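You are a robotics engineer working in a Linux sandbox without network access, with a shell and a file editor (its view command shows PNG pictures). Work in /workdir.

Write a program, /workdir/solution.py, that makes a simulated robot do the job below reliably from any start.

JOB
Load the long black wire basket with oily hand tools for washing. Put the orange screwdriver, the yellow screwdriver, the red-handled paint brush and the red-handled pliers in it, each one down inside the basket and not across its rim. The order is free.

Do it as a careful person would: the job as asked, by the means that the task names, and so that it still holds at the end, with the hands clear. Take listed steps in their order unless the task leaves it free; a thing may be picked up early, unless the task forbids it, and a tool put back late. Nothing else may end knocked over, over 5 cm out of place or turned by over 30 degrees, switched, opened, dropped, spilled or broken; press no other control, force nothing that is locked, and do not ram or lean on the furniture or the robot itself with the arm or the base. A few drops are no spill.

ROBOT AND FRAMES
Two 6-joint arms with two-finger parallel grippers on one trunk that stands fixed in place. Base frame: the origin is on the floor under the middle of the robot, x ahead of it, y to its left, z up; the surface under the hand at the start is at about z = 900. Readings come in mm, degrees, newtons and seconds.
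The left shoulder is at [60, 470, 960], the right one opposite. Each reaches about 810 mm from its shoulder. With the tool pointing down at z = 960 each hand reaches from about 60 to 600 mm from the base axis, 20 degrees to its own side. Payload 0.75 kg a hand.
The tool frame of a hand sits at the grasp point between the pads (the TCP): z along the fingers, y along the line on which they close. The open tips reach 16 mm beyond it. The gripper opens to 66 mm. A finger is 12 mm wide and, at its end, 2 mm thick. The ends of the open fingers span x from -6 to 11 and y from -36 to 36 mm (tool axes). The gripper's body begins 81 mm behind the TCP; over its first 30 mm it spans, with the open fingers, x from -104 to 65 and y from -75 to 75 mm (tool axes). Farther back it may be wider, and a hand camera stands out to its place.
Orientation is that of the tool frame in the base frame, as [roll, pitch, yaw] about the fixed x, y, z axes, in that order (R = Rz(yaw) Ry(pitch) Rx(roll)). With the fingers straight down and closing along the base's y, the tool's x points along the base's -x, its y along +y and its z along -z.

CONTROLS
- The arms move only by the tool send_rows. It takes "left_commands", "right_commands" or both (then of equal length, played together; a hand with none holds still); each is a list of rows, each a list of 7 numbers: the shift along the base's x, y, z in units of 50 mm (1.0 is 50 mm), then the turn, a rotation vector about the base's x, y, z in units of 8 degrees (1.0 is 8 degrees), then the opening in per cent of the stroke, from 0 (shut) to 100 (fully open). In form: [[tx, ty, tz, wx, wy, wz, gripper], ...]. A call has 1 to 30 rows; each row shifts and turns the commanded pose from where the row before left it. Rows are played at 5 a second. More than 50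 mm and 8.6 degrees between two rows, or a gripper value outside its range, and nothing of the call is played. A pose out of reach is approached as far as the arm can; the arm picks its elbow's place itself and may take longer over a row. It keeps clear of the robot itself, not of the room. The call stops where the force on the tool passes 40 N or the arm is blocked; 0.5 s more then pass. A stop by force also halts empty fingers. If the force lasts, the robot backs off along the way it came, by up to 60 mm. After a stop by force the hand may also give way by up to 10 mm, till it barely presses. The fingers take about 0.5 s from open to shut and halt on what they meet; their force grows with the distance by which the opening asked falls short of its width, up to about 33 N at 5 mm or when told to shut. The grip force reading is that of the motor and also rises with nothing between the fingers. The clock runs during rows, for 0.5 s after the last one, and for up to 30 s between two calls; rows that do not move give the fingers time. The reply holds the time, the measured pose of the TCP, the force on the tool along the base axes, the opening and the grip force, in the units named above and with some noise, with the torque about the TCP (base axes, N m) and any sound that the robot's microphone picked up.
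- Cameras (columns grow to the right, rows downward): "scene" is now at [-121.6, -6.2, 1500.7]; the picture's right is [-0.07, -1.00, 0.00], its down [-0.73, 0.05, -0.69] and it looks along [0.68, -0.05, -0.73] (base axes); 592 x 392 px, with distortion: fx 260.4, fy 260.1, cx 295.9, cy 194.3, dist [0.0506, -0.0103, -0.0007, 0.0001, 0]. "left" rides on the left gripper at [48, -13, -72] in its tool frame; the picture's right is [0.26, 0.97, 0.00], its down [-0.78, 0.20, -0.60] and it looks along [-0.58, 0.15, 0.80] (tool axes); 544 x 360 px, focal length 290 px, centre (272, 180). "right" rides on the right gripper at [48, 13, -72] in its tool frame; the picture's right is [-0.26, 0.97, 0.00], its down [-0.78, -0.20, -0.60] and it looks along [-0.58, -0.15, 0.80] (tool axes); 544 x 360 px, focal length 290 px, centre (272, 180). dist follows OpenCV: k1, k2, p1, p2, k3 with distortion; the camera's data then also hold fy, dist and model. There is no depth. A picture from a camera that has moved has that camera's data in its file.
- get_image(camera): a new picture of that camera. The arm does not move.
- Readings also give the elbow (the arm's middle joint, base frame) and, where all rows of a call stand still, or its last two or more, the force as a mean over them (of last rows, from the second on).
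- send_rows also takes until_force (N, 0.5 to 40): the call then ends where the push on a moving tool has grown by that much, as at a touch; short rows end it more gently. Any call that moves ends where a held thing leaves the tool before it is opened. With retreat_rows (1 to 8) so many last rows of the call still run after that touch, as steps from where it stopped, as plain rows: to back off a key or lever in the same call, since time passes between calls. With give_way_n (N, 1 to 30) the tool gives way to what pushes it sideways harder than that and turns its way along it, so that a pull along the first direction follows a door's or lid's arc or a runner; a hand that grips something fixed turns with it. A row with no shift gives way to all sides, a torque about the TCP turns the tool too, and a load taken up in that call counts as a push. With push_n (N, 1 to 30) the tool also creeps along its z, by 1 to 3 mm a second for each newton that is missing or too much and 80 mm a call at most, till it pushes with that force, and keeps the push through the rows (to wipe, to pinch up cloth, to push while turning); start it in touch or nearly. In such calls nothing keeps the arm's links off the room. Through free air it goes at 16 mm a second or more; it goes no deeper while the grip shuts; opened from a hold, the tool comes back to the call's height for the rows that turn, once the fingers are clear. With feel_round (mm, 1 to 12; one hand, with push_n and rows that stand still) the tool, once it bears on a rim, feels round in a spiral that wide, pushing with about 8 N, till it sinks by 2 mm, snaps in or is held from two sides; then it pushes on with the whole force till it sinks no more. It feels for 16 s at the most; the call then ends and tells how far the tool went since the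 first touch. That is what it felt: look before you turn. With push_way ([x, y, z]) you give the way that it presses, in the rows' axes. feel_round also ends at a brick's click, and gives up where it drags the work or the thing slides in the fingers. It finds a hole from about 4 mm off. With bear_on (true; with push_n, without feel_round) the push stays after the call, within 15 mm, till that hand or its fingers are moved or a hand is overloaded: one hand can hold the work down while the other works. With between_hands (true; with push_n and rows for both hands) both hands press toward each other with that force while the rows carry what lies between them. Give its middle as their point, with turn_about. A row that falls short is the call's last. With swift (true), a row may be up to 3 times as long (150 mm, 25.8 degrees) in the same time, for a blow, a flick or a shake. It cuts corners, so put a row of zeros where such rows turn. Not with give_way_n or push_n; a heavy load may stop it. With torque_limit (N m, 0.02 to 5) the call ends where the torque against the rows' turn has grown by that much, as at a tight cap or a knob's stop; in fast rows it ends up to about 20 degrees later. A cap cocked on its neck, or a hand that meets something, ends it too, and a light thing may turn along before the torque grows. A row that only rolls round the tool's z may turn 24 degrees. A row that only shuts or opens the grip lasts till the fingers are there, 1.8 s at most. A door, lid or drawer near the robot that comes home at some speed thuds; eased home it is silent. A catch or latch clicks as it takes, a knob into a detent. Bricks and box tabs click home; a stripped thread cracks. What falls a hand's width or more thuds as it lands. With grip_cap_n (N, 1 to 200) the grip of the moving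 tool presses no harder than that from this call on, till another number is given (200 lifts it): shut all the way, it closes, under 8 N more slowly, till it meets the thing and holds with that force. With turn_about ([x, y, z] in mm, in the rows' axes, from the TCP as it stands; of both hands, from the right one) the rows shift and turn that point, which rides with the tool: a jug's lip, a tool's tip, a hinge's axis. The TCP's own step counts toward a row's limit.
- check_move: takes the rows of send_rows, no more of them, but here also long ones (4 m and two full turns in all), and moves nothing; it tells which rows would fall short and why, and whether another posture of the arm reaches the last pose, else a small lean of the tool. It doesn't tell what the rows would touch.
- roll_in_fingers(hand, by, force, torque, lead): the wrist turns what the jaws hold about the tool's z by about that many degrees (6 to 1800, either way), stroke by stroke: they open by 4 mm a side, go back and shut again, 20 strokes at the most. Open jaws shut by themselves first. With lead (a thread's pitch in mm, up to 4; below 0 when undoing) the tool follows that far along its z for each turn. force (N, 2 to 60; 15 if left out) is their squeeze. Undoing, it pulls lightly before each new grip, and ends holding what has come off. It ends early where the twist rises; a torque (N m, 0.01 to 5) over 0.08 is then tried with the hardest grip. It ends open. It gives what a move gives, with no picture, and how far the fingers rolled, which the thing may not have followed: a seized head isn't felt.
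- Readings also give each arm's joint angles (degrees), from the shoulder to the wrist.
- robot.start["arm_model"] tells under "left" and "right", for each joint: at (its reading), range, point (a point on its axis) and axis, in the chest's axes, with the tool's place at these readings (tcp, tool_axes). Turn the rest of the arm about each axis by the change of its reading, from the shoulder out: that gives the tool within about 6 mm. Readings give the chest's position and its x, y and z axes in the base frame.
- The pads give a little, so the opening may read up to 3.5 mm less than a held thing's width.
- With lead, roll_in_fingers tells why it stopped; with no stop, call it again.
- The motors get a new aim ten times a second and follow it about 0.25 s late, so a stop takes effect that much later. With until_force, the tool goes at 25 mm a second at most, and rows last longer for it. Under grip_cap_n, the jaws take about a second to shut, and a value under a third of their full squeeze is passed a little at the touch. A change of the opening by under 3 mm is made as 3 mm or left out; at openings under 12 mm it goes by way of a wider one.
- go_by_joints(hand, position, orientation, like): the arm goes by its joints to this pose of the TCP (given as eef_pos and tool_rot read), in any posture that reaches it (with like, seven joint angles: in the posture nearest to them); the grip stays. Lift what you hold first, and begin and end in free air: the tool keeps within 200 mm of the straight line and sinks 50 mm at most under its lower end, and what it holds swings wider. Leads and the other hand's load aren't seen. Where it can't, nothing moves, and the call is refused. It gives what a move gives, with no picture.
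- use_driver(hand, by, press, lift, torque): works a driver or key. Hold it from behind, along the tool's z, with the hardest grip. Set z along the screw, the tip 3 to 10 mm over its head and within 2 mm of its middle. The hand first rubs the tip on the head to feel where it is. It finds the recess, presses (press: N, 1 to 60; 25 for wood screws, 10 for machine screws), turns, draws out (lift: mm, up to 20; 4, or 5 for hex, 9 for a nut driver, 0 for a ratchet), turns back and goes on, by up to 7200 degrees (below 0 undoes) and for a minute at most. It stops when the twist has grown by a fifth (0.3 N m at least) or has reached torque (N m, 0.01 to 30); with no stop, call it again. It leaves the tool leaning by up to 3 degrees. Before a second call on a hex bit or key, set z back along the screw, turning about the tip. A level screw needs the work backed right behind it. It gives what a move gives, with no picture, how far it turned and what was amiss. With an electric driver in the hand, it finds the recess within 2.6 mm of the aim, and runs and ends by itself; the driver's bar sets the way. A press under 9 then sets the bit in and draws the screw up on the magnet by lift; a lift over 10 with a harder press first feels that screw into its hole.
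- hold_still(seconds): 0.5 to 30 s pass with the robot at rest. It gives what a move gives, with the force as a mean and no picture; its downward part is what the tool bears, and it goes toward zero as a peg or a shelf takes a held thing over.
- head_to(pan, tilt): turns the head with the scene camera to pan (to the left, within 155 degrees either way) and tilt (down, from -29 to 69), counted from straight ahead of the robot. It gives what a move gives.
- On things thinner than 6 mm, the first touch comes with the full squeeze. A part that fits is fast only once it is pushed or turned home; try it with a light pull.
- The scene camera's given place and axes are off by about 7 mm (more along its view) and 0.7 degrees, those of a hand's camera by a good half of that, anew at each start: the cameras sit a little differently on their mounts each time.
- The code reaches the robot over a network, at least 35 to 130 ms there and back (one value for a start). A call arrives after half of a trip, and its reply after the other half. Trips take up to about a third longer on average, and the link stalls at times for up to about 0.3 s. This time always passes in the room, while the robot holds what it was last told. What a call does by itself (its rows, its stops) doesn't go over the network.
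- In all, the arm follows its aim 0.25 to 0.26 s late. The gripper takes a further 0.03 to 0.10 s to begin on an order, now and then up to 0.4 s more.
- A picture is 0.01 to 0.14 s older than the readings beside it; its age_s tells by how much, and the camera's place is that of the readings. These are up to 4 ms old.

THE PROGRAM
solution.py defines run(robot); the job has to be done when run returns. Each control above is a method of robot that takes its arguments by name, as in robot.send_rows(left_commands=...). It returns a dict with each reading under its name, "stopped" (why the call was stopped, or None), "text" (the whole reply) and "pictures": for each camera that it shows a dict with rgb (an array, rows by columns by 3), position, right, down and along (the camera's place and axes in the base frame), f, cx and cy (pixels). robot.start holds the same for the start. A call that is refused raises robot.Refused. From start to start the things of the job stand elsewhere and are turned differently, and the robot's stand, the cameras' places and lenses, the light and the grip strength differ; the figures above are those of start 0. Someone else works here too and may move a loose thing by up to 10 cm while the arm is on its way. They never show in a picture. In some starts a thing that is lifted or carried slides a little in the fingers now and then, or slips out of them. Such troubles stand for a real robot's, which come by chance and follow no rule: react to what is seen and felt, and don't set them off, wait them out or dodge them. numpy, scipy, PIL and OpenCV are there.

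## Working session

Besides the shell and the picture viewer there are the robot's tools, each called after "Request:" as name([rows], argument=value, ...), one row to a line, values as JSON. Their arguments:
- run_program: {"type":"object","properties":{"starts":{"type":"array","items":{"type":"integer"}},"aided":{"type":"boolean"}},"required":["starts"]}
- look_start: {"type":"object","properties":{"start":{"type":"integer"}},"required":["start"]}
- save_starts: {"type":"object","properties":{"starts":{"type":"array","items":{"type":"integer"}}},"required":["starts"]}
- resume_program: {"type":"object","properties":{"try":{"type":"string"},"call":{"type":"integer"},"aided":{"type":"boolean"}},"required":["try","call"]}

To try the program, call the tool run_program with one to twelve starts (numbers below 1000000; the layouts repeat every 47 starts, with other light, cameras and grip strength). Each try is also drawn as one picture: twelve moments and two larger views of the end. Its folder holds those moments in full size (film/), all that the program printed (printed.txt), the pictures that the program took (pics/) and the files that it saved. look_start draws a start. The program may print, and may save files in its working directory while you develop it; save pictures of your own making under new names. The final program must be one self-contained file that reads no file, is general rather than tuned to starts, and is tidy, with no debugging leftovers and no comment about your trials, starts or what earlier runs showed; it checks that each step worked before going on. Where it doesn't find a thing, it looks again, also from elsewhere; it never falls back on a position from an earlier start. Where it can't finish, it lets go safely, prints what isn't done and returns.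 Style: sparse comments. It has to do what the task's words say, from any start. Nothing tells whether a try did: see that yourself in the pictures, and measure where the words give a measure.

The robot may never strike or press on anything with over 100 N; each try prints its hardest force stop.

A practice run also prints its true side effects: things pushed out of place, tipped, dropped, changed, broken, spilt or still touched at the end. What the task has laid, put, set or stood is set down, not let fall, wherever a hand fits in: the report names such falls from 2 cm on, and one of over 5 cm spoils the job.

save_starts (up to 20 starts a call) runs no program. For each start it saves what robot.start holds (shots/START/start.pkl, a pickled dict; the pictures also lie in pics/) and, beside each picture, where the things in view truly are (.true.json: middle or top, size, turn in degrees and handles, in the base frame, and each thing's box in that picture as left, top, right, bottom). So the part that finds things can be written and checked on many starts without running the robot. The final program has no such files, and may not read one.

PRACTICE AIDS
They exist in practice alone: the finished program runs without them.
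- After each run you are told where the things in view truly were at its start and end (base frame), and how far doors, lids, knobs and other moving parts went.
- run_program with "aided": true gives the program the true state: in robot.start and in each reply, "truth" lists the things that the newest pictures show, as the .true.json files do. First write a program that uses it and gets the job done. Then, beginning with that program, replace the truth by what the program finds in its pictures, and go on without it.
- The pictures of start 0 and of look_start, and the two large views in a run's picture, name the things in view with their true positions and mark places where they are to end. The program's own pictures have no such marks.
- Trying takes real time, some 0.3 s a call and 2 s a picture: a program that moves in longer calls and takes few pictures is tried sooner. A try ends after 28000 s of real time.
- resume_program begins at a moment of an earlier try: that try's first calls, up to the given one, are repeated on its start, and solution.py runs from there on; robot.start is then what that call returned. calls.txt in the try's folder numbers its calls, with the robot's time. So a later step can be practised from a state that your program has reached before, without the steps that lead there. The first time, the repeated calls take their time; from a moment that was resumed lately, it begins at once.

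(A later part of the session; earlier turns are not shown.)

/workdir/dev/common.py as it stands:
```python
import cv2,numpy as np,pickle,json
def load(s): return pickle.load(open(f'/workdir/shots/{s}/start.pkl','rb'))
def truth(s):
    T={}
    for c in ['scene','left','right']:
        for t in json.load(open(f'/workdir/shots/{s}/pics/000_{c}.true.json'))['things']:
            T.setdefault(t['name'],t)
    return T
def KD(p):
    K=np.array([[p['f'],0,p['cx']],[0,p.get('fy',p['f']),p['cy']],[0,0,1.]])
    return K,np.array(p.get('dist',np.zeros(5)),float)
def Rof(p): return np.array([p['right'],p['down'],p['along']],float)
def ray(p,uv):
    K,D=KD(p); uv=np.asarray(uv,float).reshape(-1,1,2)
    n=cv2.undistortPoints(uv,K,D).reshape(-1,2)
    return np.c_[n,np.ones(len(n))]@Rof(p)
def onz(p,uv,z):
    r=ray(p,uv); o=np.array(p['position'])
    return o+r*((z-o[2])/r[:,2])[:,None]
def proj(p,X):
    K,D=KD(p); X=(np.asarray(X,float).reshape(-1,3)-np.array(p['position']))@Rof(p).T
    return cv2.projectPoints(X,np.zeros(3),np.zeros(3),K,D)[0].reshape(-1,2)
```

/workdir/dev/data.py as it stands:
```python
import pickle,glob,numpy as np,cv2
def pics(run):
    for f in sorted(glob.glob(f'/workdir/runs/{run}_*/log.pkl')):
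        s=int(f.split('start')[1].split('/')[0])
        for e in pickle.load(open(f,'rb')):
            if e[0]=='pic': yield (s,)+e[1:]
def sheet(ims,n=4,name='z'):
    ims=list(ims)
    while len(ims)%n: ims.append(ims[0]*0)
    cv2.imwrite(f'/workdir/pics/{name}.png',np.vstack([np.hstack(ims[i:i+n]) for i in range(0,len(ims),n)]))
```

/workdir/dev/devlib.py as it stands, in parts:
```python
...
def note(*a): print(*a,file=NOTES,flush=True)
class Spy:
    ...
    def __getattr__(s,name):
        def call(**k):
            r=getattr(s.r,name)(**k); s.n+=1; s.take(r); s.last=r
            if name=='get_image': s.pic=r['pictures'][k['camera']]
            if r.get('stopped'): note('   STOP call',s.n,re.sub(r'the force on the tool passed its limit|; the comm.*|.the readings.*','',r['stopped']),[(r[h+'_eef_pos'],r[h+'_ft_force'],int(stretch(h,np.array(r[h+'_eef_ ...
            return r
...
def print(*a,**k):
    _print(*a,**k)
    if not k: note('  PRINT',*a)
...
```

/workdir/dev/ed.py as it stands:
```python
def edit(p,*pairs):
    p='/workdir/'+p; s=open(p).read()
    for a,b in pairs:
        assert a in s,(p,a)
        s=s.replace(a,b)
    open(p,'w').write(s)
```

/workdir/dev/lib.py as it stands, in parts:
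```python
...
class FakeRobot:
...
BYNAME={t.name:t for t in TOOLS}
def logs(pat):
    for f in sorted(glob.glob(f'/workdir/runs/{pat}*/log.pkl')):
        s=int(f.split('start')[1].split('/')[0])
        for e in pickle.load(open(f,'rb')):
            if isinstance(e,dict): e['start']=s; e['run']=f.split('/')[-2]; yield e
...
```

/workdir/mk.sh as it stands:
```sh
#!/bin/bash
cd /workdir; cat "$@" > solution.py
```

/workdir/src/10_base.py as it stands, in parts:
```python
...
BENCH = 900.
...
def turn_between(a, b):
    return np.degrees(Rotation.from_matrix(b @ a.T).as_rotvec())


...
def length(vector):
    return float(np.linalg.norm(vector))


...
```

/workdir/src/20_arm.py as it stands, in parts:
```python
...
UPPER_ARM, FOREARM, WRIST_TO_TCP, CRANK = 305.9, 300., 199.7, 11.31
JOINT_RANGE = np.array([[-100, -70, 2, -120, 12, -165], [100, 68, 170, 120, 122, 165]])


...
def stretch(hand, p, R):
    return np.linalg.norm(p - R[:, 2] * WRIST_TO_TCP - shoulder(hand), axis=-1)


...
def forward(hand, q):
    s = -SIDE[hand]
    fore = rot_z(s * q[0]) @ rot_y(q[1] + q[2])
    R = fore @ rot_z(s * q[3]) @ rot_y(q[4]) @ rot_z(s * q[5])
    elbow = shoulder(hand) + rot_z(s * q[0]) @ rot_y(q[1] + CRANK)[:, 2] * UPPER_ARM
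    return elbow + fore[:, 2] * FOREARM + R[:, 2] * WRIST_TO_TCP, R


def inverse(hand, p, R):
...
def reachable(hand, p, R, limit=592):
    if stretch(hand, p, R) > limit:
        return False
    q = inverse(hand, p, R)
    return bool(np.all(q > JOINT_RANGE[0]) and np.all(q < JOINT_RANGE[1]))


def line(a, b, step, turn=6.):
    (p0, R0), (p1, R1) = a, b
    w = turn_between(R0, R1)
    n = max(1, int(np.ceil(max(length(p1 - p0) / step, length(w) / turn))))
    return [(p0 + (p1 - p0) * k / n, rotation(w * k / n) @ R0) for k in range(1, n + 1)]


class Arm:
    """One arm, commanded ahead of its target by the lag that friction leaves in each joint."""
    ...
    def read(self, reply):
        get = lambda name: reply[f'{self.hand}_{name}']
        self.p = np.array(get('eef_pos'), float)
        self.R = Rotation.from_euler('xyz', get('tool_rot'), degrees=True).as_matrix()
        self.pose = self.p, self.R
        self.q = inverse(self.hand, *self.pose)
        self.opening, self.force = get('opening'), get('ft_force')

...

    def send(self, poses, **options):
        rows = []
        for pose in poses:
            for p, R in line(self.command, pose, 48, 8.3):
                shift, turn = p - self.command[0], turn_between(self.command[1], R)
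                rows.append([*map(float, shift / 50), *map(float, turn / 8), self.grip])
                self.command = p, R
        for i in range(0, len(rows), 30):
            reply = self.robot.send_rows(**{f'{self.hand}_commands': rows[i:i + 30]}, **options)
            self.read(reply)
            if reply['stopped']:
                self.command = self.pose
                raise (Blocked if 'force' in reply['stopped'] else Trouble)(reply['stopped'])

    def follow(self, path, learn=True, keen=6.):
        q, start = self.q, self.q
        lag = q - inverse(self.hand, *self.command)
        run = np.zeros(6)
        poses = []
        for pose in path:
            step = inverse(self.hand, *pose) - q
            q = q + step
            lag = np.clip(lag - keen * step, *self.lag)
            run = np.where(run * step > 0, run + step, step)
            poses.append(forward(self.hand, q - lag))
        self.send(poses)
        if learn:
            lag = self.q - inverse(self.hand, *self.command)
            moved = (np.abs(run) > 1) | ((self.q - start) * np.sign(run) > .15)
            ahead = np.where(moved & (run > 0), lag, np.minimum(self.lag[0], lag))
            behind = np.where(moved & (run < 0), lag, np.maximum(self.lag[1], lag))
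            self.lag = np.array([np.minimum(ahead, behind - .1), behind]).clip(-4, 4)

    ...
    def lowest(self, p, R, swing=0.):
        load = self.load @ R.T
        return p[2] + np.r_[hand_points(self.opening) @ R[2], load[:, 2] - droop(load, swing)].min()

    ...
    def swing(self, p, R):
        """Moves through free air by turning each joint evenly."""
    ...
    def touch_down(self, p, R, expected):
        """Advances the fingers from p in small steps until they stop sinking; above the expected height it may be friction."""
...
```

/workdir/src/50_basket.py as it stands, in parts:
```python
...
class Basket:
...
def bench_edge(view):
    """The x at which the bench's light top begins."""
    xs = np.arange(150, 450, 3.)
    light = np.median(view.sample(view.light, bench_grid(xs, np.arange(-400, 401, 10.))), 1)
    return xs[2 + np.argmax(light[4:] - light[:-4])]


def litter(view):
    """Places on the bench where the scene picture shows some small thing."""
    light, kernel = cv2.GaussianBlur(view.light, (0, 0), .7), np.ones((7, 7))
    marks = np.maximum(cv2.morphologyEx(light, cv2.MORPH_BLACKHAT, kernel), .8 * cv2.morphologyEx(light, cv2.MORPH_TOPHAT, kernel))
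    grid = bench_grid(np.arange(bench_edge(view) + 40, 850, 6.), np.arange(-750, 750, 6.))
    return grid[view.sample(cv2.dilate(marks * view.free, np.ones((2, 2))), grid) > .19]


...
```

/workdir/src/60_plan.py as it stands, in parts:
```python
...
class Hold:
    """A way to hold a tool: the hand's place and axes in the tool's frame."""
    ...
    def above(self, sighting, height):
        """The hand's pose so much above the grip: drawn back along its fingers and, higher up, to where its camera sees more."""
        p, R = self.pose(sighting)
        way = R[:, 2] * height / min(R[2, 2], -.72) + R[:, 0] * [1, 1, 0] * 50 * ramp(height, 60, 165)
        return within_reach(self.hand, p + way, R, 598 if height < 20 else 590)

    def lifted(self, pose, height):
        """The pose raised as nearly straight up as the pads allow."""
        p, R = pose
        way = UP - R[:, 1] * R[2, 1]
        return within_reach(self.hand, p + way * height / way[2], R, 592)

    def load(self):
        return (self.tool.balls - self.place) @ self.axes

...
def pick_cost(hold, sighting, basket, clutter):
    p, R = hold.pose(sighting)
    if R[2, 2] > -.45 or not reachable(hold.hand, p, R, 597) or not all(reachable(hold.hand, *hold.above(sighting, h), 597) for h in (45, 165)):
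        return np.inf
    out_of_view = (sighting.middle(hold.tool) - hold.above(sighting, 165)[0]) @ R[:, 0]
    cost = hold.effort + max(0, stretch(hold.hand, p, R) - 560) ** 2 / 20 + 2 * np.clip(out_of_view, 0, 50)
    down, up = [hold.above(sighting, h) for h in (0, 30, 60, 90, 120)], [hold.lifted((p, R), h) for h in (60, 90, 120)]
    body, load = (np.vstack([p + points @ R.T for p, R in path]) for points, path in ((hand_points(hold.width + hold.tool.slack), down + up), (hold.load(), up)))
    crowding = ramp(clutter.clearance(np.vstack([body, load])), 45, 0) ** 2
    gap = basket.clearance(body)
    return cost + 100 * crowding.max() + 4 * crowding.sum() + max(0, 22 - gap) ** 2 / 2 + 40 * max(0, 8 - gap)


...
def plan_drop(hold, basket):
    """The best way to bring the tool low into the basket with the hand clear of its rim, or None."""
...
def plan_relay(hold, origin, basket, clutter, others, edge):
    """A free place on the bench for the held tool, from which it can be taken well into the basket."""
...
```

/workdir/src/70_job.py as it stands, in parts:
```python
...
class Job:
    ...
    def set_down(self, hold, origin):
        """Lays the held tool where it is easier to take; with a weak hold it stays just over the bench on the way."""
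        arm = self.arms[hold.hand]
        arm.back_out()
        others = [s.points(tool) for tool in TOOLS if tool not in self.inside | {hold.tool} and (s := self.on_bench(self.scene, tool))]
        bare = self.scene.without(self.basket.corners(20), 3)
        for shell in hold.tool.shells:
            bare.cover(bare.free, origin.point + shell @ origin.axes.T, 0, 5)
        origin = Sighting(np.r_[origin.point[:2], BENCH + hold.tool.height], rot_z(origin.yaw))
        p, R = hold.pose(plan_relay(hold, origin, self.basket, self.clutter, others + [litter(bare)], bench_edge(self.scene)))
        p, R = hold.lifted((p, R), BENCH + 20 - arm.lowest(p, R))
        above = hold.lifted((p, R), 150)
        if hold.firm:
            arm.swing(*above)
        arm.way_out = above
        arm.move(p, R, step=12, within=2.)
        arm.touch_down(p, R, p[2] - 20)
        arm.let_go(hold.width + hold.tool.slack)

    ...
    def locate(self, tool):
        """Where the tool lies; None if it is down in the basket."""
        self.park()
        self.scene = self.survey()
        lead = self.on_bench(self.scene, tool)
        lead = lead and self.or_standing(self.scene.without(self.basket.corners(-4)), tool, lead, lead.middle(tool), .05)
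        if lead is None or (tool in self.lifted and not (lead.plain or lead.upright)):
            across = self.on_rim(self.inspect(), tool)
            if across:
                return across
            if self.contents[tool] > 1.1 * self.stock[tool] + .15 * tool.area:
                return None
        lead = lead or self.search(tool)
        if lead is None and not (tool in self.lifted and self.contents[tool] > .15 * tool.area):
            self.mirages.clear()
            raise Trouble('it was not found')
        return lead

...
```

View /workdir/runs/029_start77/film.png

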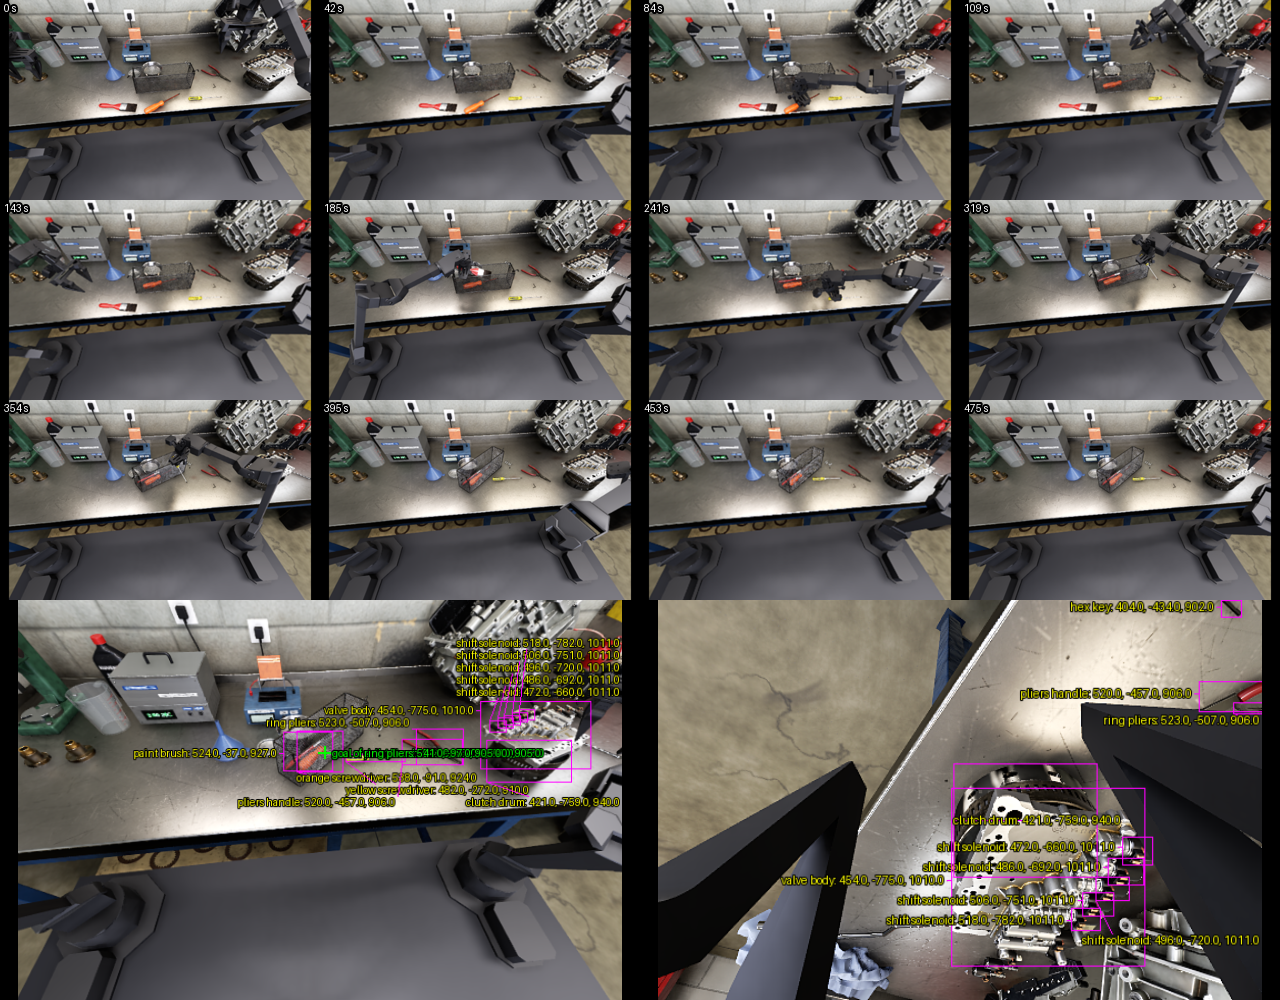

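```bash
cd /workdir; sed -n 176,200p runs/029_start77/calls.txt | tr '\n' ';'; python3 -c "
import sys; sys.path.insert(0,'dev'); import common
m=common.load(0)['arm_model']['right']
print([(j['range']) for j in m['joints']] if isinstance(m,dict) and 'joints' in m else m)"
cat > dev/t_path.py <<'E'
exec(open('/workdir/dev/lib.py').read())
L=[e for e in pickle.load(open(f'/workdir/runs/{sys.argv[1]}/log.pkl','rb')) if e['kind']=='hand']
e=[e for e in L if e['n']==int(sys.argv[2])][0]
tool=BYNAME[e['hold'][0]]; h=Hold(e['hand'],tool,tool.grips[0],*e['hold'][1:],e['opening']+1,0,True); b=Basket(*e['basket'])
d=plan_drop(h,b); A=Arm(FakeRobot(0),e['hand']); A.p,A.R=A.pose=A.command=e['pose']; A.q=inverse(A.hand,*A.pose); A.load=h.load(); A.opening=e['opening']
print('q',A.q,'hover',d.hover[0],inverse(A.hand,*d.hover),'release',inverse(A.hand,*d.release))
def show(path):
    for p,R in path: print(p,inverse(A.hand,p,R),int(stretch(A.hand,p,R)))
A.glide=show; A.swing(*d.hover)
for x in L:
    if e['n']<x['n']<e['n']+60: print(x['n'],x['pose'][0],inverse(x['hand'],*x['pose']))
E
python3 dev/t_path.py 029_start77 176
```

```text
176 250.9 s get_image;177 254.9 s send_rows;178 256.1 s send_rows;179 256.2 s get_image;180 256.3 s get_image;181 263.0 s send_rows;182 263.8 s send_rows;183 264.6 s send_rows;184 265.4 s send_rows;185 266.2 s send_rows;186 266.3 s get_image;187 266.4 s get_image;188 273.1 s send_rows;189 274.1 s send_rows;190 274.9 s send_rows;191 275.7 s send_rows;192 275.8 s get_image;193 276.2 s get_image;194 282.9 s send_rows;195 283.7 s send_rows;196 284.6 s send_rows;197 285.6 s send_rows;198 285.7 s get_image;199 292.4 s send_rows;200 299.2 s send_rows;{'at': [0.02, -19.23, 0.0, 90.82, 0.09, 108.96, 0.07], 'range': [[-175.0, 175.0], [-104.0, 70.0], [0.0, 0.0], [2.0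, 178.0], [-175.0, 175.0], [-105.0, 126.0], [-175.0, 175.0]], 'point': [[60.0, -470.0, -48.1], [60.0, -470.0, 0.0], [60.0, -470.0, 0.0], [17.4, -470.0, 302.9], [207.2, -470.0, 366.0], [302.1, -469.9, 397.6], [301.1, -469.8, 292.9]], 'axis': [[0.0, 0.0, 1.0], [-0.0003, 1.0, 0.0], [0.0, 0.0, 0.0], [-0.0003, 1.0, 0.0], [0.9489, 0.0003, 0.3157], [-0.0008, 1.0, 0.0015], [-0.0097, 0.0015, -1.0]], 'slides': [False, False, False, False, False, False, False], 'tcp': [300.2, -469.6, 197.9], 'tool_axes': [[-1.0, 0.0012, 0.0089], [0.0012, 1.0, 0.0015], [-0.0089, 0.0015, -1.0]]}
q [ 49.2   2.4  89.6 -22.9 111.6 -45.3] hover [ 445.1 -289.8 1126.1] [ 19.3  11.7  63.   12.6 100.9 111. ] release [ 39.5  28.6  65.9  10.4  77.5 126.8]
[ 306.  -295.4 1095.3] [ 49.2   2.3  86.4 -23.5 114.5 -46.7] 480
[ 306.  -295.4 1112. ] [ 49.2   2.5  83.  -24.1 117.5 -48.1] 491
[ 306.  -295.4 1128.6] [ 49.2   2.9  79.4 -24.8 120.5 -49.7] 502
[ 308.1 -294.6 1131. ] [ 48.6   3.2  78.2 -24.2 120.8 -46.7] 505
[ 310.2 -293.8 1133.5] [ 48.    3.5  77.  -23.5 121.1 -43.6] 509
[ 312.4 -293.1 1136.1] [ 47.4   3.9  75.7 -22.8 121.5 -40.5] 512
[ 314.7 -292.2 1139. ] [ 46.8   4.3  74.4 -22.1 121.8 -37.3] 516
[ 317.2 -291.4 1142. ] [ 46.1   4.7  72.9 -21.4 122.3 -33.9] 520
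[ 319.8 -290.6 1145.2] [ 45.4   5.2  71.4 -20.6 122.7 -30.3] 524
[ 322.6 -289.7 1148.6] [ 44.7   5.7  69.7 -19.8 123.2 -26.6] 528
[ 325.6 -288.8 1152.2] [ 43.9   6.2  67.9 -18.9 123.8 -22.6] 533
[ 328.9 -287.9 1156. ] [ 43.1   6.9  66.  -18.  124.3 -18.4] 538
[ 332.3 -287.  1159.9] [ 42.3   7.5  64.  -16.9 124.9 -13.9] 543
[ 336.  -286.1 1163.8] [ 41.4   8.3  61.8 -15.9 125.5  -9.2] 547
[ 340.  -285.2 1167.7] [ 40.4   9.1  59.6 -14.7 126.2  -4.2] 552
[ 344.2 -284.3 1171.6] [ 39.5   9.9  57.3 -13.5 126.8   1.1] 557
[ 348.6 -283.5 1175.2] [ 38.5  10.8  55.  -12.2 127.3   6.6] 562
[ 353.2 -282.8 1178.6] [ 37.4  11.7  52.7 -10.8 127.9  12.3] 566
[ 358.  -282.1 1181.7] [ 36.4  12.6  50.4  -9.4 128.3  18.1] 570
[ 362.9 -281.5 1184.3] [ 35.3  13.5  48.2  -7.9 128.6  24.2] 574
[ 368.  -281.1 1186.5] [ 34.3  14.4  46.2  -6.4 128.8  30.3] 577
[ 373.1 -280.7 1188.2] [ 33.2  15.2  44.4  -4.8 128.9  36.5] 580
[ 378.3 -280.5 1189.5] [ 32.1  15.9  42.9  -3.3 128.7  42.6] 583
[ 383.5 -280.4 1190.2] [ 31.1  16.6  41.6  -1.7 128.4  48.7] 584
[ 388.7 -280.4 1190.5] [ 30.1  17.1  40.7  -0.2 127.9  54.7] 586
[ 393.7 -280.6 1190.4] [ 29.1  17.5  40.    1.2 127.2  60.5] 586
[ 398.7 -280.9 1189.9] [ 28.1  17.7  39.7   2.6 126.4  66.1] 587
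[ 403.5 -281.3 1189.1] [ 27.2  17.9  39.6   3.9 125.4  71.4] 587
[ 408.2 -281.8 1188.1] [ 26.3  17.9  39.8   5.1 124.3  76.5] 587
[ 412.6 -282.4 1186.8] [ 25.4  17.9  40.2   6.2 123.1  81.2] 586
[ 416.9 -283.  1185.4] [ 24.6  17.8  40.7   7.2 121.9  85.7] 586
[ 420.9 -283.8 1183.9] [ 23.9  17.6  41.4   8.2 120.7  89.9] 585
[ 424.8 -284.5 1182.3] [ 23.1  17.5  42.1   9.  119.4  93.9] 584
[ 428.5 -285.3 1180.7] [ 22.4  17.3  42.8   9.9 118.2  97.6] 583
[ 432.  -286.2 1179.1] [ 21.8  17.1  43.6  10.6 117.  101.1] 582
[ 435.4 -287.  1177.5] [ 21.1  16.9  44.4  11.4 115.8 104.4] 580
[ 438.7 -287.9 1175.8] [ 20.5  16.7  45.2  12.  114.6 107.6] 579
[ 441.9 -288.9 1174.2] [ 19.9  16.5  46.   12.7 113.4 110.7] 578
[ 445.1 -289.8 1172.6] [ 19.3  16.3  46.8  13.4 112.3 113.7] 577
180 [ 355.2 -293.5 1159.8] [ 37.4  10.7  58.9 -14.  125.6   8.8]
187 [ 396.5 -294.1 1104.9] [ 31.8  13.2  65.3  -8.8 113.6  12.7]
193 [ 388.3 -216.1 1074.6] [ 40.6  18.2  63.3  -6.4 107.9  23.8]
203 [ 488.3 -311.7 1140.1] [ 28.8   8.5  67.7 -19.9  86.5 -10.2]
209 [ 479.9 -312.2 1094. ] [ 28.4   9.1  74.6 -17.8  84.6  -9.6]
215 [ 491.4 -238.9 1049.9] [ 37.   14.8  76.4 -22.9  74.7   5.2]
220 [ 498.3 -215.8 1122.3] [ 34.6  16.4  59.5 -11.6  82.7  -5.4]
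226 [ 484.1 -216.  1070.6] [34.8 16.9 67.1 -9.7 81.3 -5.7]
232 [ 494.4 -183.9 1035. ] [ 38.   19.1  71.7 -12.8  70.6   1.9]
```

```bash
cd /workdir; cat > dev/e_short.py <<'E'


def run(robot):
    np.set_printoptions(precision=1,suppress=True,linewidth=200)
    A=Arm(robot,'right'); _s=robot.send_rows
    def show(tag,r):
        A.read(r); print(tag,A.p,A.q,'cmd',A.command[0],inverse('right',*A.command),'|',r['stopped'],'|',[l[:400] for l in r['text'].split('\n') if ':' not in l[:28]][:3], [k for k in r if k not in robot.start])
    def rows(poses):
        out=[]
        for p,R in poses:
            out.append([*map(float,(p-A.command[0])/50),*map(float,turn_between(A.command[1],R)/8),100.]); A.command=p,R
        return robot.send_rows(right_commands=out)
    p0,R0=A.pose; q0=A.q
    qs=[q0+np.array([0,0,0,0,min(30,3*k),4*k]) for k in range(1,15)]
    r=rows([forward('right',q) for q in qs]); show('over',r); print(r['text'][:700])
    show('still',rows([A.command]*2))
    show('back',rows([forward('right',q) for q in qs[::-1][1:]+[q0]]))
    show('still',rows([A.command]*2))
    p,R=A.command
    r=rows([(p+[40*k,0,0],R) for k in range(1,12)]); show('far',r); print(r['text'][:700])
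    show('back',rows([(p+[40*k,0,0],R) for k in range(10,-1,-1)]))
E
./mk.sh src/10_base.py src/20_arm.py dev/e_short.py
```

```text
(no output)
```

Request:
run_program(starts=[47], aided=true)

```text
start 47: the program ran to its end; ended at 12 s after 6 calls; force stops 0; side effects: none; picture: runs/030_start47/film.png
truly, at the start (base frame, mm): orange screwdriver middle [261.0, 33.0, 920.0], turned 96.0 degrees; yellow screwdriver middle [323.0, -393.0, 913.0], turned -100.0 degrees; paint brush middle [426.0, 271.0, 908.0], turned 91.0 degrees; ring pliers middle [599.0, -441.0, 906.0], turned 94.0 degrees; hex key middle [404.0, -434.0, 902.0], turned -175.0 degrees; shift solenoid middle [472.0, -660.0, 1011.0], turned -158.0 degrees; shift solenoid middle [486.0, -692.0, 1011.0], turned -158.0 degrees; shift solenoid middle [496.0, -720.0, 1011.0], turned -158.0 degrees; valve body middle [454.0, -775.0, 1010.0], turned -158.0 degrees; clutch drum middle [421.0, -759.0, 940.0], turned -90.0 degrees; pliers handle middle [609.0, -393.0, 906.0], turned to -0.0 degrees (shut 0.0, open 24.0); shift solenoid middle [518.0, -782.0, 1011.0], turned -158.0 degrees; funnel middle [580.0, 240.0, 962.0], turned -90.0 degrees
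truly, at the end (base frame, mm): orange screwdriver middle [261.0, 33.0, 920.0], turned 96.0 degrees; mesh basket top [445.0, -80.0, 905.0], turned -90.0 degrees; yellow screwdriver middle [323.0, -393.0, 913.0], turned -100.0 degrees; paint brush middle [426.0, 271.0, 908.0], turned 91.0 degrees; ring pliers middle [599.0, -441.0, 906.0], turned 94.0 degrees; hex key middle [404.0, -434.0, 902.0], turned -175.0 degrees; funnel middle [580.0, 240.0, 962.0], turned -90.0 degrees; shift solenoid middle [472.0, -660.0, 1011.0], turned -158.0 degrees
truly, parts that move: pliers handle turns from 0 (shut) to 24 (open) degrees: -0 at the start, -0 to -0 on the way, -0 at the end
0.1
right_joint angles: [0.1, -19.2, 0.0, 90.8, -0.1, 125.4, 22.1]
right_elbow: [17.1, -469.9, 1263.2]
right hand out of reach, approached as far as the arm can: row 6 (row 6: joint 5 at its end (1 is at the shoulder); sh
still [ 243.4 -469.9 1166.7] [  0.1 -19.3  90.9  -0.1 125.4  22.2] cmd [ 200.7 -469.7 1185.5] [  0.  -19.3  90.9   0.1 138.9  56.1] | None | ["right joints allow a turn about the tool's z of: [150.0, -190.0]"] ['left_mean force', 'right_mean force', "right joints allow a turn about the tool's z of"]
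back [ 339.8 -470.3 1141.7] [ -8.6 -17.7  93.8  12.1  98.  -39.6] cmd [ 300.3 -469.5 1157.9] [  0.  -19.3  90.9   0.1 108.9   0.1] | None | ["right joints allow a turn about the tool's z of: [210.0, -130.0]"] ["right joints allow a turn about the tool's z of"]
still [ 340.1 -470.4 1141.5] [ -8.6 -17.7  93.8  12.1  97.9 -39.5] cmd [ 300.3 -469.5 1157.9] [  0.  -19.3  90.9   0.1 108.9   0.1] | None | ["right joints allow a turn about the tool's z of: [210.0, -130.0]"] ['left_mean force', 'right_mean force', "right joints allow a turn about the tool's z of"]
far [ 559.1 -471.8 1139.4] [ -4.9  37.9  16.7  13.3 118.5 -31. ] cmd [ 740.3 -469.5 1157.9] [  0.   48.5  11.3   0.1 120.7   0.1] | None | ['right hand out of reach, approached as far as the arm can: row 6 (row 6: the arm is stretched; short by 24.0 mm and 0.0 degrees)', "right joints allow a turn about the tool's z of: [200.0, -140.0]"] ['right hand out of reach, approached as far as the arm can', "right joints allow a turn about the tool's z of"]
t: 9.0
left_eef_pos: [300.0, 470.5, 1158.0]
left_tool_rot: [-180.0, -0.5, 179.9]
left_ft_force: [-0.5, -0.5, -0.8]
left_wrist_torque: [0.04, -0.18, 0.05]
left_opening: 65.9
left_grip_force: 0.0
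left_joint angles: [-0.1, -19.3, 0.0, 90.9, 0.0, 108.9, -0.3]
left_elbow: [17.1, 470.1, 1263.1]
right_eef_pos: [559.1, -471.8, 1139.4]
right_tool_rot: [174.5, 12.1, -147.4]
right_ft_force: [-6.8, 0.0, -1.8]
right_wrist_torque: [-0.07, -0.11, -0.02]
right_opening: 65.9
right_grip_force: 0.0
right_joint angles: [-4.8, 38.3, 0.0, 15.9, 13.3, 118.9, -30.9]
right_elbow: [292.0, -488.9, 1159.0]
right hand out of reach, approached as far as the arm can: row 6 (row 6: the arm is stretched; short by 24.0 mm an
back [ 122.1 -471.8 1138.6] [-47.3 -53.9 114.4  15.2 121.8 -73.2] cmd [ 300.3 -469.5 1157.9] [  0.  -19.3  90.9   0.1 108.9   0.1] | None | ["right joints allow a turn about the tool's z of: [250.0, -100.0]"] ["right joints allow a turn about the tool's z of"]
```

```bash
cd /workdir; grep -n -A200 'locate S.*yellow' runs/029_start82/notes.txt | grep -v -e fit_to -e on_rim| cut -c1-190 | head -72; echo; grep -B8 -A1 'not felt' runs/029_start78/notes.txt | cut -c1-200
```

```text
55:172  246s locate S([ 261. -317.  912.] -96 seen 1.00 m 0.81 f 0.80 st 0 sc 1.42) yellow screwdriver T([265.0, -352.0, 913.0] yaw -96 tilt 2 z [898.0, 929.0])
56-172  246s plan_pick H(right yel t-22 l0 +) S([ 261. -317.  912.] -96 seen 1.00 m 0.81 f 0.80 st 0 sc 1.42)
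57-176  255s sight S([ 264. -321.  911.] -97 seen 1.00 m 0.97 f 0.82 st 0 sc 1.72) 
58-182  260s sight S([ 266. -319.  911.] -97 seen 1.00 m 0.99 f 0.84 st 0 sc 1.83) 
59-187  265s sight S([ 267. -319.  912.] -97 seen 1.00 m 0.99 f 0.91 st 0 sc 1.79) 
60-192  268s sight S([ 267. -319.  912.] -98 seen 1.00 m 0.96 f 0.90 st 0 sc 1.78) 
61-204  278s touch_down - p[ 266. -315.  919.] op 40.3 g0 F[-0.8, -9.2, 13.5] exp 917
62-205  278s sight S([ 268. -319.  912.] -97 seen 0.70 m 0.95 f 0.90 st 0 sc 1.72) 
63-208  284s grasp S([ 267. -319.  912.] -98 seen 1.00 m 0.96 f 0.90 st 0 sc 1.78) p[ 286. -307. 1078.] op 17.9 g33 F[-9.7, -8.5, -9.3]
64-209  284s check_hold  H(right yel t-22 l0 +) m 0.99 op 17.9 p[ 286. -307. 1078.] T([307.0, -346.0, 1073.0] yaw -61 tilt 9 z [1059.0, 1088.0])
65-213  294s check_hold  H(right yel t-22 l0 +) m 0.99 op 17.9 p[ 424. -340. 1192.] T([418.0, -301.0, 1165.0] yaw 98 tilt 30 z [1103.0, 1226.0])
67-219  299s check_hold  H(right yel t-22 l0 +) m 0.99 op 17.9 p[ 431. -323. 1136.] T([422.0, -283.0, 1108.0] yaw 102 tilt 28 z [1049.0, 1168.0])
69-224 BASKET B([ 471. -109.] 3.1 0.64) None
70-225  304s check_hold  H(right yel t-22 l0 +) m 1.00 op 17.5 p[ 438. -251. 1083.] T([428.0, -209.0, 1061.0] yaw 103 tilt 22 z [1011.0, 1111.0])
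71-229  308s check_hold  H(right yel t-22 l0 +) m 0.77 op 17.5 p[ 416. -325. 1179.] T([396.0, -287.0, 1159.0] yaw 116 tilt 22 z [1110.0, 1208.0])
73-235  312s check_hold  H(right yel t-22 l0 +) m 0.86 op 17.5 p[ 390. -321. 1161.] T([363.0, -288.0, 1140.0] yaw 129 tilt 26 z [1089.0, 1191.0])
75-241  315s check_hold  H(right yel t-22 l0 +) m 0.89 op 17.5 p[ 379. -324. 1157.] T([351.0, -292.0, 1134.0] yaw 130 tilt 27 z [1083.0, 1186.0])
77-254  329s put_in - D(c142 [ 493. -302. 1126.]->[ 485. -162. 1009.] z[  2.   0. -10.]) T([322.0, -189.0, 910.0] yaw 95 tilt 90 z [900.0, 920.0])
78:256  330s locate S([ 315. -229.  912.] 100 seen 1.00 m 0.69 f 0.73 st 0 sc 1.17) yellow screwdriver T([322.0, -189.0, 910.0] yaw 95 tilt 90 z [900.0, 920.0])
79-256  330s plan_pick H(right yel t-33 l0 +) S([ 315. -229.  912.] 100 seen 1.00 m 0.69 f 0.73 st 0 sc 1.17)
80-260  336s sight - 
81-  PRINT yellow screwdriver: it was not seen from above
83-266  341s inspect  B([ 471. -109.] 3.1 0.64) offset [ 8.2 -4.   0. ] contents [1214, 1103, 0, 1185]
85-276  364s search S([ 324. -223.  912.] 95 seen 1.00 m 0.96 f 0.84 st 0 sc 1.76) 
86:276  364s locate S([ 324. -223.  912.] 95 seen 1.00 m 0.96 f 0.84 st 0 sc 1.76) yellow screwdriver T([322.0, -189.0, 910.0] yaw 95 tilt 90 z [900.0, 920.0])
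87-276  364s plan_pick H(right yel t22 l0 -) S([ 324. -223.  912.] 95 seen 1.00 m 0.96 f 0.84 st 0 sc 1.76)
88-283  386s sight S([ 320. -221.  911.] 96 seen 1.00 m 0.82 f 0.50 st 0 sc 1.25) 
89-289  396s sight S([ 319. -226.  909.] 97 seen 1.00 m 0.97 f 0.74 st 1 sc 1.51) 
90-294  404s sight S([ 322. -227.  907.] 96 seen 0.67 m 0.93 f 0.88 st 2 sc 1.57) 
91-299  412s sight S([ 322. -229.  907.] 96 seen 0.56 m 0.80 f 0.35 st 0 sc 0.86) 
92-  PRINT yellow screwdriver: the bench was not felt
94-324  451s inspect  B([ 471. -109.] 3.1 0.64) offset [ 8.2 -4.   0. ] contents [0, 0, 0, 0]
96-334  476s search S([ 324. -222.  912.] 95 seen 1.00 m 0.93 f 0.81 st 0 sc 1.69) 
97:334  476s locate S([ 324. -222.  912.] 95 seen 1.00 m 0.93 f 0.81 st 0 sc 1.69) yellow screwdriver T([322.0, -189.0, 910.0] yaw 95 tilt 90 z [900.0, 920.0])
98-334  476s plan_pick H(right yel t-0 l0 +) S([ 324. -222.  912.] 95 seen 1.00 m 0.93 f 0.81 st 0 sc 1.69)
99-341  492s sight S([ 317. -218.  912.] 95 seen 0.61 m 0.97 f 0.46 st 0 sc 1.02) 
100-347  497s sight S([ 320. -220.  912.] 94 seen 0.69 m 0.96 f 0.53 st 0 sc 1.12) 
101-353  504s sight S([ 317. -231.  912.] 97 seen 0.50 m 1.00 f 0.37 st 0 sc 0.90) 
102-358  512s sight S([ 316. -230.  913.] 97 seen 0.70 m 0.99 f 0.64 st 0 sc 1.26) 
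103-  PRINT yellow screwdriver: the bench was not felt
105-384  541s inspect  B([ 471. -109.] 3.1 0.64) offset [ 8.2 -4.   0. ] contents [0, 0, 0, 0]
107-393  563s search S([ 325. -221.  912.] 95 seen 1.00 m 0.94 f 0.82 st 0 sc 1.71) 
108:393  563s locate S([ 325. -221.  912.] 95 seen 1.00 m 0.94 f 0.82 st 0 sc 1.71) yellow screwdriver T([322.0, -189.0, 910.0] yaw 95 tilt 90 z [900.0, 920.0])
109-393  563s plan_pick H(right yel t-0 l0 -) S([ 325. -221.  912.] 95 seen 1.00 m 0.94 f 0.82 st 0 sc 1.71)
110-400  582s sight - 
111-  PRINT yellow screwdriver: it was not seen from above
113-408  594s inspect  B([ 471. -109.] 3.1 0.64) offset [ 8.2 -4.   0. ] contents [0, 0, 0, 0]
115-418  616s search S([ 325. -223.  912.] 95 seen 1.00 m 0.92 f 0.78 st 0 sc 1.64) 
116:418  616s locate S([ 325. -223.  912.] 95 seen 1.00 m 0.92 f 0.78 st 0 sc 1.64) yellow screwdriver T([322.0, -189.0, 910.0] yaw 95 tilt 90 z [900.0, 920.0])
117-418  616s plan_pick H(right yel t-22 l0 -) S([ 325. -223.  912.] 95 seen 1.00 m 0.92 f 0.78 st 0 sc 1.64)
118-425  634s sight - 
119-  PRINT yellow screwdriver: it was not seen from above
121-433  646s inspect  B([ 471. -109.] 3.1 0.64) offset [ 8.2 -4.   0. ] contents [0, 0, 0, 0]
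123-442  661s search S([ 325. -222.  911.] 95 seen 1.00 m 0.94 f 0.82 st 0 sc 1.76) 
124:442  661s locate S([ 325. -222.  911.] 95 seen 1.00 m 0.94 f 0.82 st 0 sc 1.76) yellow screwdriver T([322.0, -189.0, 910.0] yaw 95 tilt 90 z [900.0, 920.0])
125-442  661s plan_pick H(right yel t22 l7 +) S([ 325. -222.  911.] 95 seen 1.00 m 0.94 f 0.82 st 0 sc 1.76)
126-449  684s sight - 
127-  PRINT yellow screwdriver: it was not seen from above
129-457  708s inspect  B([ 468. -112.] 3.1 0.64) offset [ 8.2 -4.   0. ] contents [1294, 6121, 0, 6534]
131-467  726s search S([ 324. -223.  912.] 95 seen 1.00 m 0.91 f 0.74 st 0 sc 1.61) 
132:467  726s locate S([ 324. -223.  912.] 95 seen 1.00 m 0.91 f 0.74 st 0 sc 1.61) yellow screwdriver T([322.0, -189.0, 910.0] yaw 95 tilt 90 z [900.0, 920.0])
134-475  742s inspect  B([ 467. -110.] 2.3 0.64) offset [ 8.2 -4.   0. ] contents [1387, 4371, 0, 4609]
136-490  776s search S([ 576. -507.  906.] 31 seen 1.00 m 0.88 f 0.69 st 0 sc 1.35) 
137-490  776s locate S([ 576. -507.  906.] 31 seen 1.00 m 0.88 f 0.69 st 0 sc 1.35) pliers T([548.0, -510.0, 906.0] yaw -75 tilt 0 z [899.0, 914.0])
138-490  776s plan_pick H(right pli t-22 l4 + g1) S([ 576. -507.  906.] 31 seen 1.00 m 0.88 f 0.69 st 0 sc 1.35)
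139-495  783s sight S([ 591. -493.  904.] 32 seen 0.62 m 0.99 f 0.45 st 2 sc 1.03) 
140-501  790s sight - 
141-  PRINT pliers: it is no longer under the hand
142-504  799s locate S([ 591. -503.  907.] 30 seen 1.00 m 0.88 f 0.50 st 0 sc 1.25) pliers T([548.0, -510.0, 906.0] yaw -75 tilt 0 z [899.0, 914.0])
143-504  799s plan_pick H(right pli t-0 l0 - g0) S([ 591. -503.  907.] 30 seen 1.00 m 0.88 f 0.50 st 0 sc 1.25)
144-508  809s sight S([ 592. -490.  907.] 30 seen 1.00 m 0.96 f 0.77 st 0 sc 1.66) 
145-514  815s sight S([ 592. -494.  907.] 31 seen 0.62 m 1.00 f 0.58 st 0 sc 1.17) 

 44   79s sight S([384. -15. 915.] -86 seen 0.94 m 0.58 f 0.70 st 1 sc 1.02) 
 48   83s touch_down - p[387.  -3. 918.] op 40.3 g0 F[-10.7, -15.3, 1.2] exp 917
 51   88s grasp S([384. -11. 917.] -86 seen 0.97 m 0.74 f 0.77 st 1 sc 1.27) p[ 346.   -5. 1067.] op 25.9 g20 F[-5.6, -12.3, -11.8]
 52   88s check_hold  H(right ora t37 l-16 +) m 0.80 op 25.9 p[ 346.   -5. 1067.] T([347.0, -27.0, 1058.0] yaw -92 tilt 16 z [1006.0, 1111.0])
 55   92s check_hold  H(right ora t58 l-17 +) m 0.63 op 25.2 p[ 512. -195. 1132.] T([518.0, -213.0, 1127.0] yaw -88 tilt 31 z [1056.0, 1197.0])
 58   96s check_hold  H(right ora t58 l-17 +) m 0.46 op 25.2 p[ 511. -194. 1165.] T([529.0, -207.0, 1168.0] yaw -68 tilt 57 z [1081.0, 1255.0])
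 58   96s fit_to_basket [2.8 0.1 3.7 4.4 2.9 0.2] [ 81.2  83.  162.3  86.7   0.    0.    0.    0. ] 
 62   98s plan_relay S([346. -44. 917.] -86 seen 0.00 m 0.00 f 0.00 st 0 sc 0.00) 
  PRINT orange screwdriver: the bench was not felt
 92  149s fit_to_basket [-1.3 -1.8  5.2  4.6  1.3  0.8] [196.8 196.7   0.  156.8  53.3  50.2   0.   35.4] 
```

View /workdir/runs/029_start82/film.png

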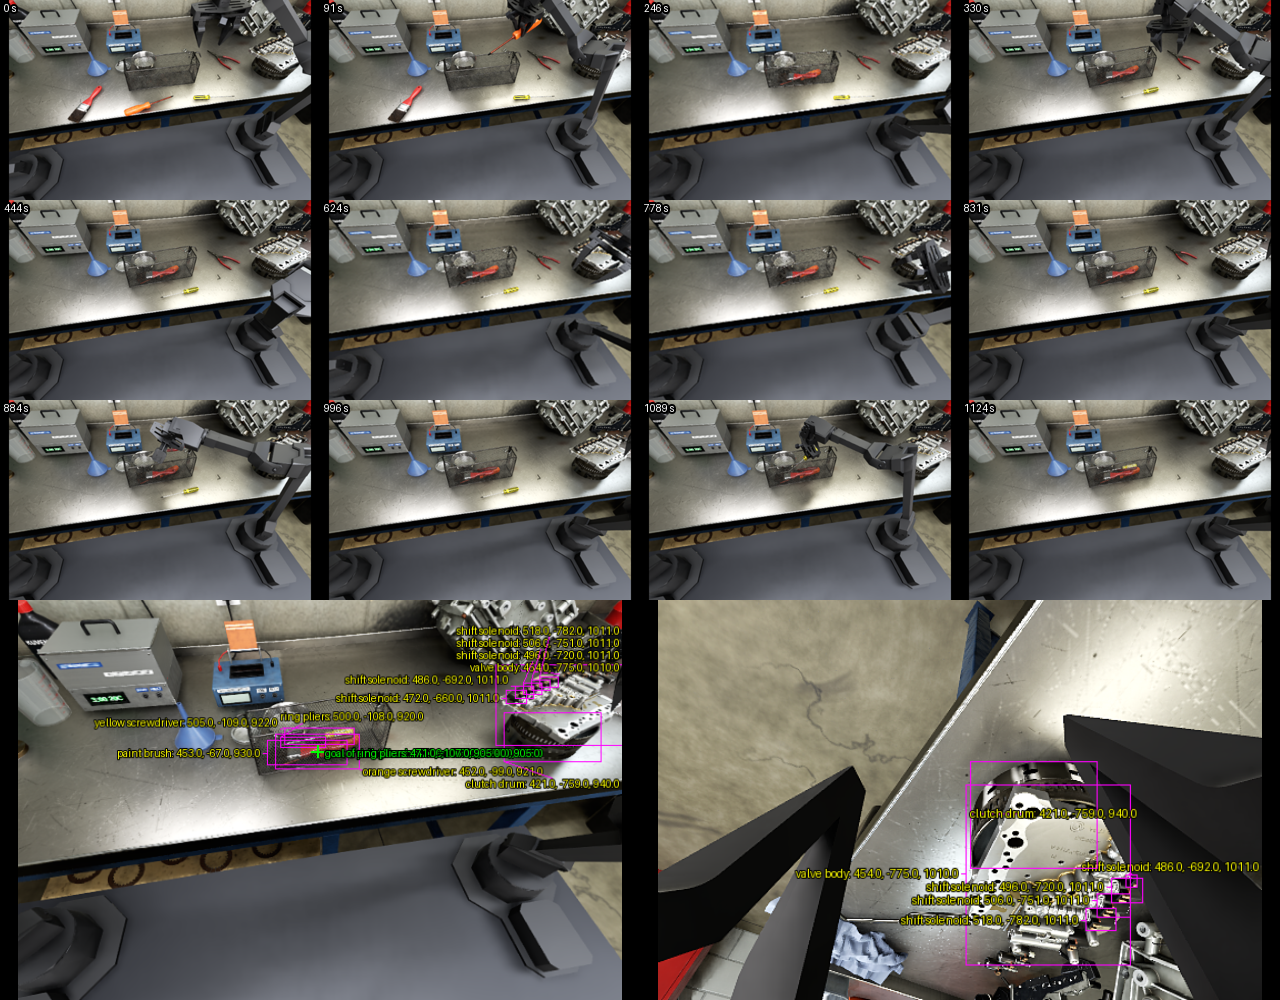

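```bash
cd /workdir; grep -h -B1 ' inspect ' runs/02[5-9]*/notes.txt | grep fit_to | python3 -c "
import sys,re,numpy as np
d=np.array([[float(x) for x in re.findall(r'\[([^\]]*)\]',l)[1].split()][:2] for l in sys.stdin]); print(len(d),np.sort(d.min(1))[:24])"; grep BASKET runs/02[6-9]*/notes.txt | grep -v ':  3 ' | cut -c1-120
python3 - <<'E'
import sys; sys.path.insert(0,'/workdir/dev')
from ed import edit
edit('src/20_arm.py',("""JOINT_RANGE = np.array([[-100, -70, 2, -120, 12, -165], [100, 68, 170, 120, 122, 165]])
""","""JOINT_RANGE = np.array([[-100, -70, 2, -120, 12, -165], [100, 68, 170, 120, 122, 165]])  # for planning
JOINT_STOPS = np.array([[-172, -101, 18, -172, -102, -172], [172, 68.7, 175, 172, 124.5, 172]])  # no command goes beyond these
"""),
("""        rows = []
        for pose in poses:
            for p, R in line(self.command, pose, 48, 8.3):
                shift, turn = p - self.command[0], turn_between(self.command[1], R)
                rows.append([*map(float, shift / 50), *map(float, turn / 8), self.grip])
                self.command = p, R
        for i in range(0, len(rows), 30):
            reply = self.robot.send_rows(**{f'{self.hand}_commands': rows[i:i + 30]}, **options)
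            self.read(reply)
            if reply['stopped']:
                self.command = self.pose
                raise (Blocked if 'force' in reply['stopped'] else Trouble)(reply['stopped'])
""","""        poses = [pose for a, b in zip([self.command, *poses], poses) for pose in line(a, b, 48, 8.3)]
        for i in range(0, len(poses), 30):
            rows = []
            for p, R in poses[i:i + 30]:
                rows.append([*map(float, (p - self.command[0]) / 50), *map(float, turn_between(self.command[1], R) / 8), self.grip])
                self.command = p, R
            reply = self.robot.send_rows(**{f'{self.hand}_commands': rows})
            self.read(reply)
            astray = 'out of reach' in reply['text'] or length(self.p - p) > 45 or length(turn_between(self.R, R)) > 10
            if reply['stopped'] or astray:
                self.command = self.pose
                reason = reply['stopped'] or 'the hand has not got to where it was sent'
                raise (Blocked if 'force' in reason else Trouble)(reason)
"""),("def send(self, poses, **options):","def send(self, poses):"),
("poses.append(forward(self.hand, q - lag))","poses.append(forward(self.hand, np.clip(q - lag, *JOINT_STOPS)))"))
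edit('src/60_plan.py',("""    if R[2, 2] > -.45 or not reachable(hold.hand, p, R, 597) or not all(reachable(hold.hand, *hold.above(sighting, h), 597) for h in (45, 165)):
        return np.inf
""","""    if R[2, 2] > -.45 or not reachable(hold.hand, p, R, 597):
        return np.inf
    if not all(reachable(hold.hand, *pose, 597) for pose in (hold.above(sighting, 45), hold.above(sighting, 165), hold.lifted((p, R), 120))):
        return np.inf
"""))
edit('src/70_job.py',("""        p, R = hold.pose(plan_relay(hold, origin, self.basket, self.clutter, others + [litter(bare)], bench_edge(self.scene)))
        p, R = hold.lifted((p, R), BENCH + 20 - arm.lowest(p, R))
""","""        flat = hold.pose(plan_relay(hold, origin, self.basket, self.clutter, others + [litter(bare)], bench_edge(self.scene)))
        p, R = hold.lifted(flat, BENCH + 20 - arm.lowest(*flat))
"""),("arm.touch_down(p, R, p[2] - 20)","arm.touch_down(p, R, flat[0][2])"),
("            if self.contents[tool] > 1.1 * self.stock[tool] + .15 * tool.area:","            if tool in self.lifted and self.contents[tool] > 1.1 * self.stock[tool] + .15 * tool.area:"))
edit('dev/devlib.py',("            if r.get('stopped'):","            if 'out of reach' in r['text']: note('   SHORT call',s.n,[l[:200] for l in r['text'].split('\\n') if 'out of reach' in l])\n            if r.get('stopped'):"))
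E
cat > dev/t_desync.py <<'E'
exec(open('/workdir/dev/lib.py').read())
for e in logs('02[5-9]'):
    if e['kind']=='hand':
        q=inverse(e['hand'],*e['pose'])
        if q[4]>124 or q[1]>67 or abs(q[5])>168: print(e['run'],e['n'],e['by'],q)
E
python3 dev/t_desync.py
```

```text
331 [0. 0. 0. 0. 0. 0. 0. 0. 0. 0. 0. 0. 0. 0. 0. 0. 0. 0. 0. 0. 0. 0. 0. 0.]
runs/026_start52/notes.txt:270 BASKET B([448. -84.] -3.3 0.41) None
runs/026_start56/notes.txt:146 BASKET B([ 444. -136.] 0.9 0.62) [445.0, -130.0, 905.0]
runs/026_start56/notes.txt:209 BASKET B([ 444. -136.] 0.6 0.63) [445.0, -130.0, 905.0]
runs/026_start56/notes.txt:287 BASKET B([ 445. -136.] 0.6 0.62) None
runs/026_start57/notes.txt: 84 BASKET B([507. -25.] 0.8 0.57) [506.0, -27.0, 905.0]
runs/026_start58/notes.txt: 18 BASKET B([460. -91.] 5.8 0.37) None
runs/026_start58/notes.txt:279 BASKET B([457. -93.] -0.8 0.43) None
runs/026_start61/notes.txt:140 BASKET B([506. -77.] -2.5 0.55) None
runs/027_start57/notes.txt: 60 BASKET B([506. -25.] 0.5 0.57) None
runs/028_start70/notes.txt:124 BASKET B([ 456. -210.] -4.5 0.67) None
runs/029_start77/notes.txt:198 BASKET B([496. -88.] 11.1 0.33) None
runs/029_start77/notes.txt:214 BASKET B([500. -84.] 16.1 0.38) None
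runs/029_start82/notes.txt: 62 BASKET B([ 447. -112.] -3.8 0.67) None
runs/029_start82/notes.txt:224 BASKET B([ 471. -109.] 3.1 0.64) None
028_start73 434 sight [   4.4    2.3  104.2   -5.9   41.  -168.4]
028_start73 437 sight [   5.     7.1  105.9   -7.4   34.3 -168. ]
028_start73 453 sight [   5.1   16.   102.7   -7.7   28.  -168.4]
028_start73 457 check_hold [   5.1    9.9   80.1   -6.    57.1 -171.1]
029_start70 59 check_hold [ 25.7  20.7  32.  -11.3 125.3 -71.6]
029_start77 180 check_hold [ 37.4  10.7  58.9 -14.  125.6   8.8]
029_start80 305 sight [  36.7  -35.6  138.    -9.    45.  -175. ]
029_start80 310 sight [  34.6  -29.4  141.8   -9.5   35.1 -175.1]
029_start80 315 sight [  33.1  -23.5  142.1   -9.    28.9 -168.7]
029_start80 338 check_hold [  36.9  -25.8  118.4   -7.7   61.1 -172.9]
029_start82 51 check_hold [ 34.2  19.9  39.  -11.5 124.3  98.1]
029_start82 229 check_hold [ 25.6  16.5  44.4  -8.3 125.1  89.8]
029_start82 235 check_hold [ 29.2  13.7  53.5 -11.  125.4  81.8]
029_start82 241 check_hold [ 29.8  11.7  57.7 -11.4 125.   81.2]
029_start82 260 sight [ 41.5   7.4  63.9 -11.7 125.6  80.3]
029_start82 324 look_at [-24.6 -30.5  62.  -29.2 125.6 122.1]
029_start82 384 look_at [ 30.2  23.8  52.8  59.9 125.4 -63.8]
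029_start82 387 look_at [ 33.9  29.1  70.6  78.4 125.4 -88.6]
029_start82 400 sight [  62.2   39.2   50.4   81.7  125.6 -105.9]
029_start82 408 look_at [  60.5   22.4   63.5   52.   125.7 -141.4]
029_start82 425 sight [  68.1   16.    57.5   10.4  125.3 -168.5]
029_start82 436 look_at [  6.1 -41.4 104.5   6.5 125.2 -83.9]
029_start82 449 sight [ 55.5   9.9  62.2   7.8 125.6 -81.6]
029_start94 50 check_hold [ 22.3  19.7  32.2   3.9 125.6 112.2]
```

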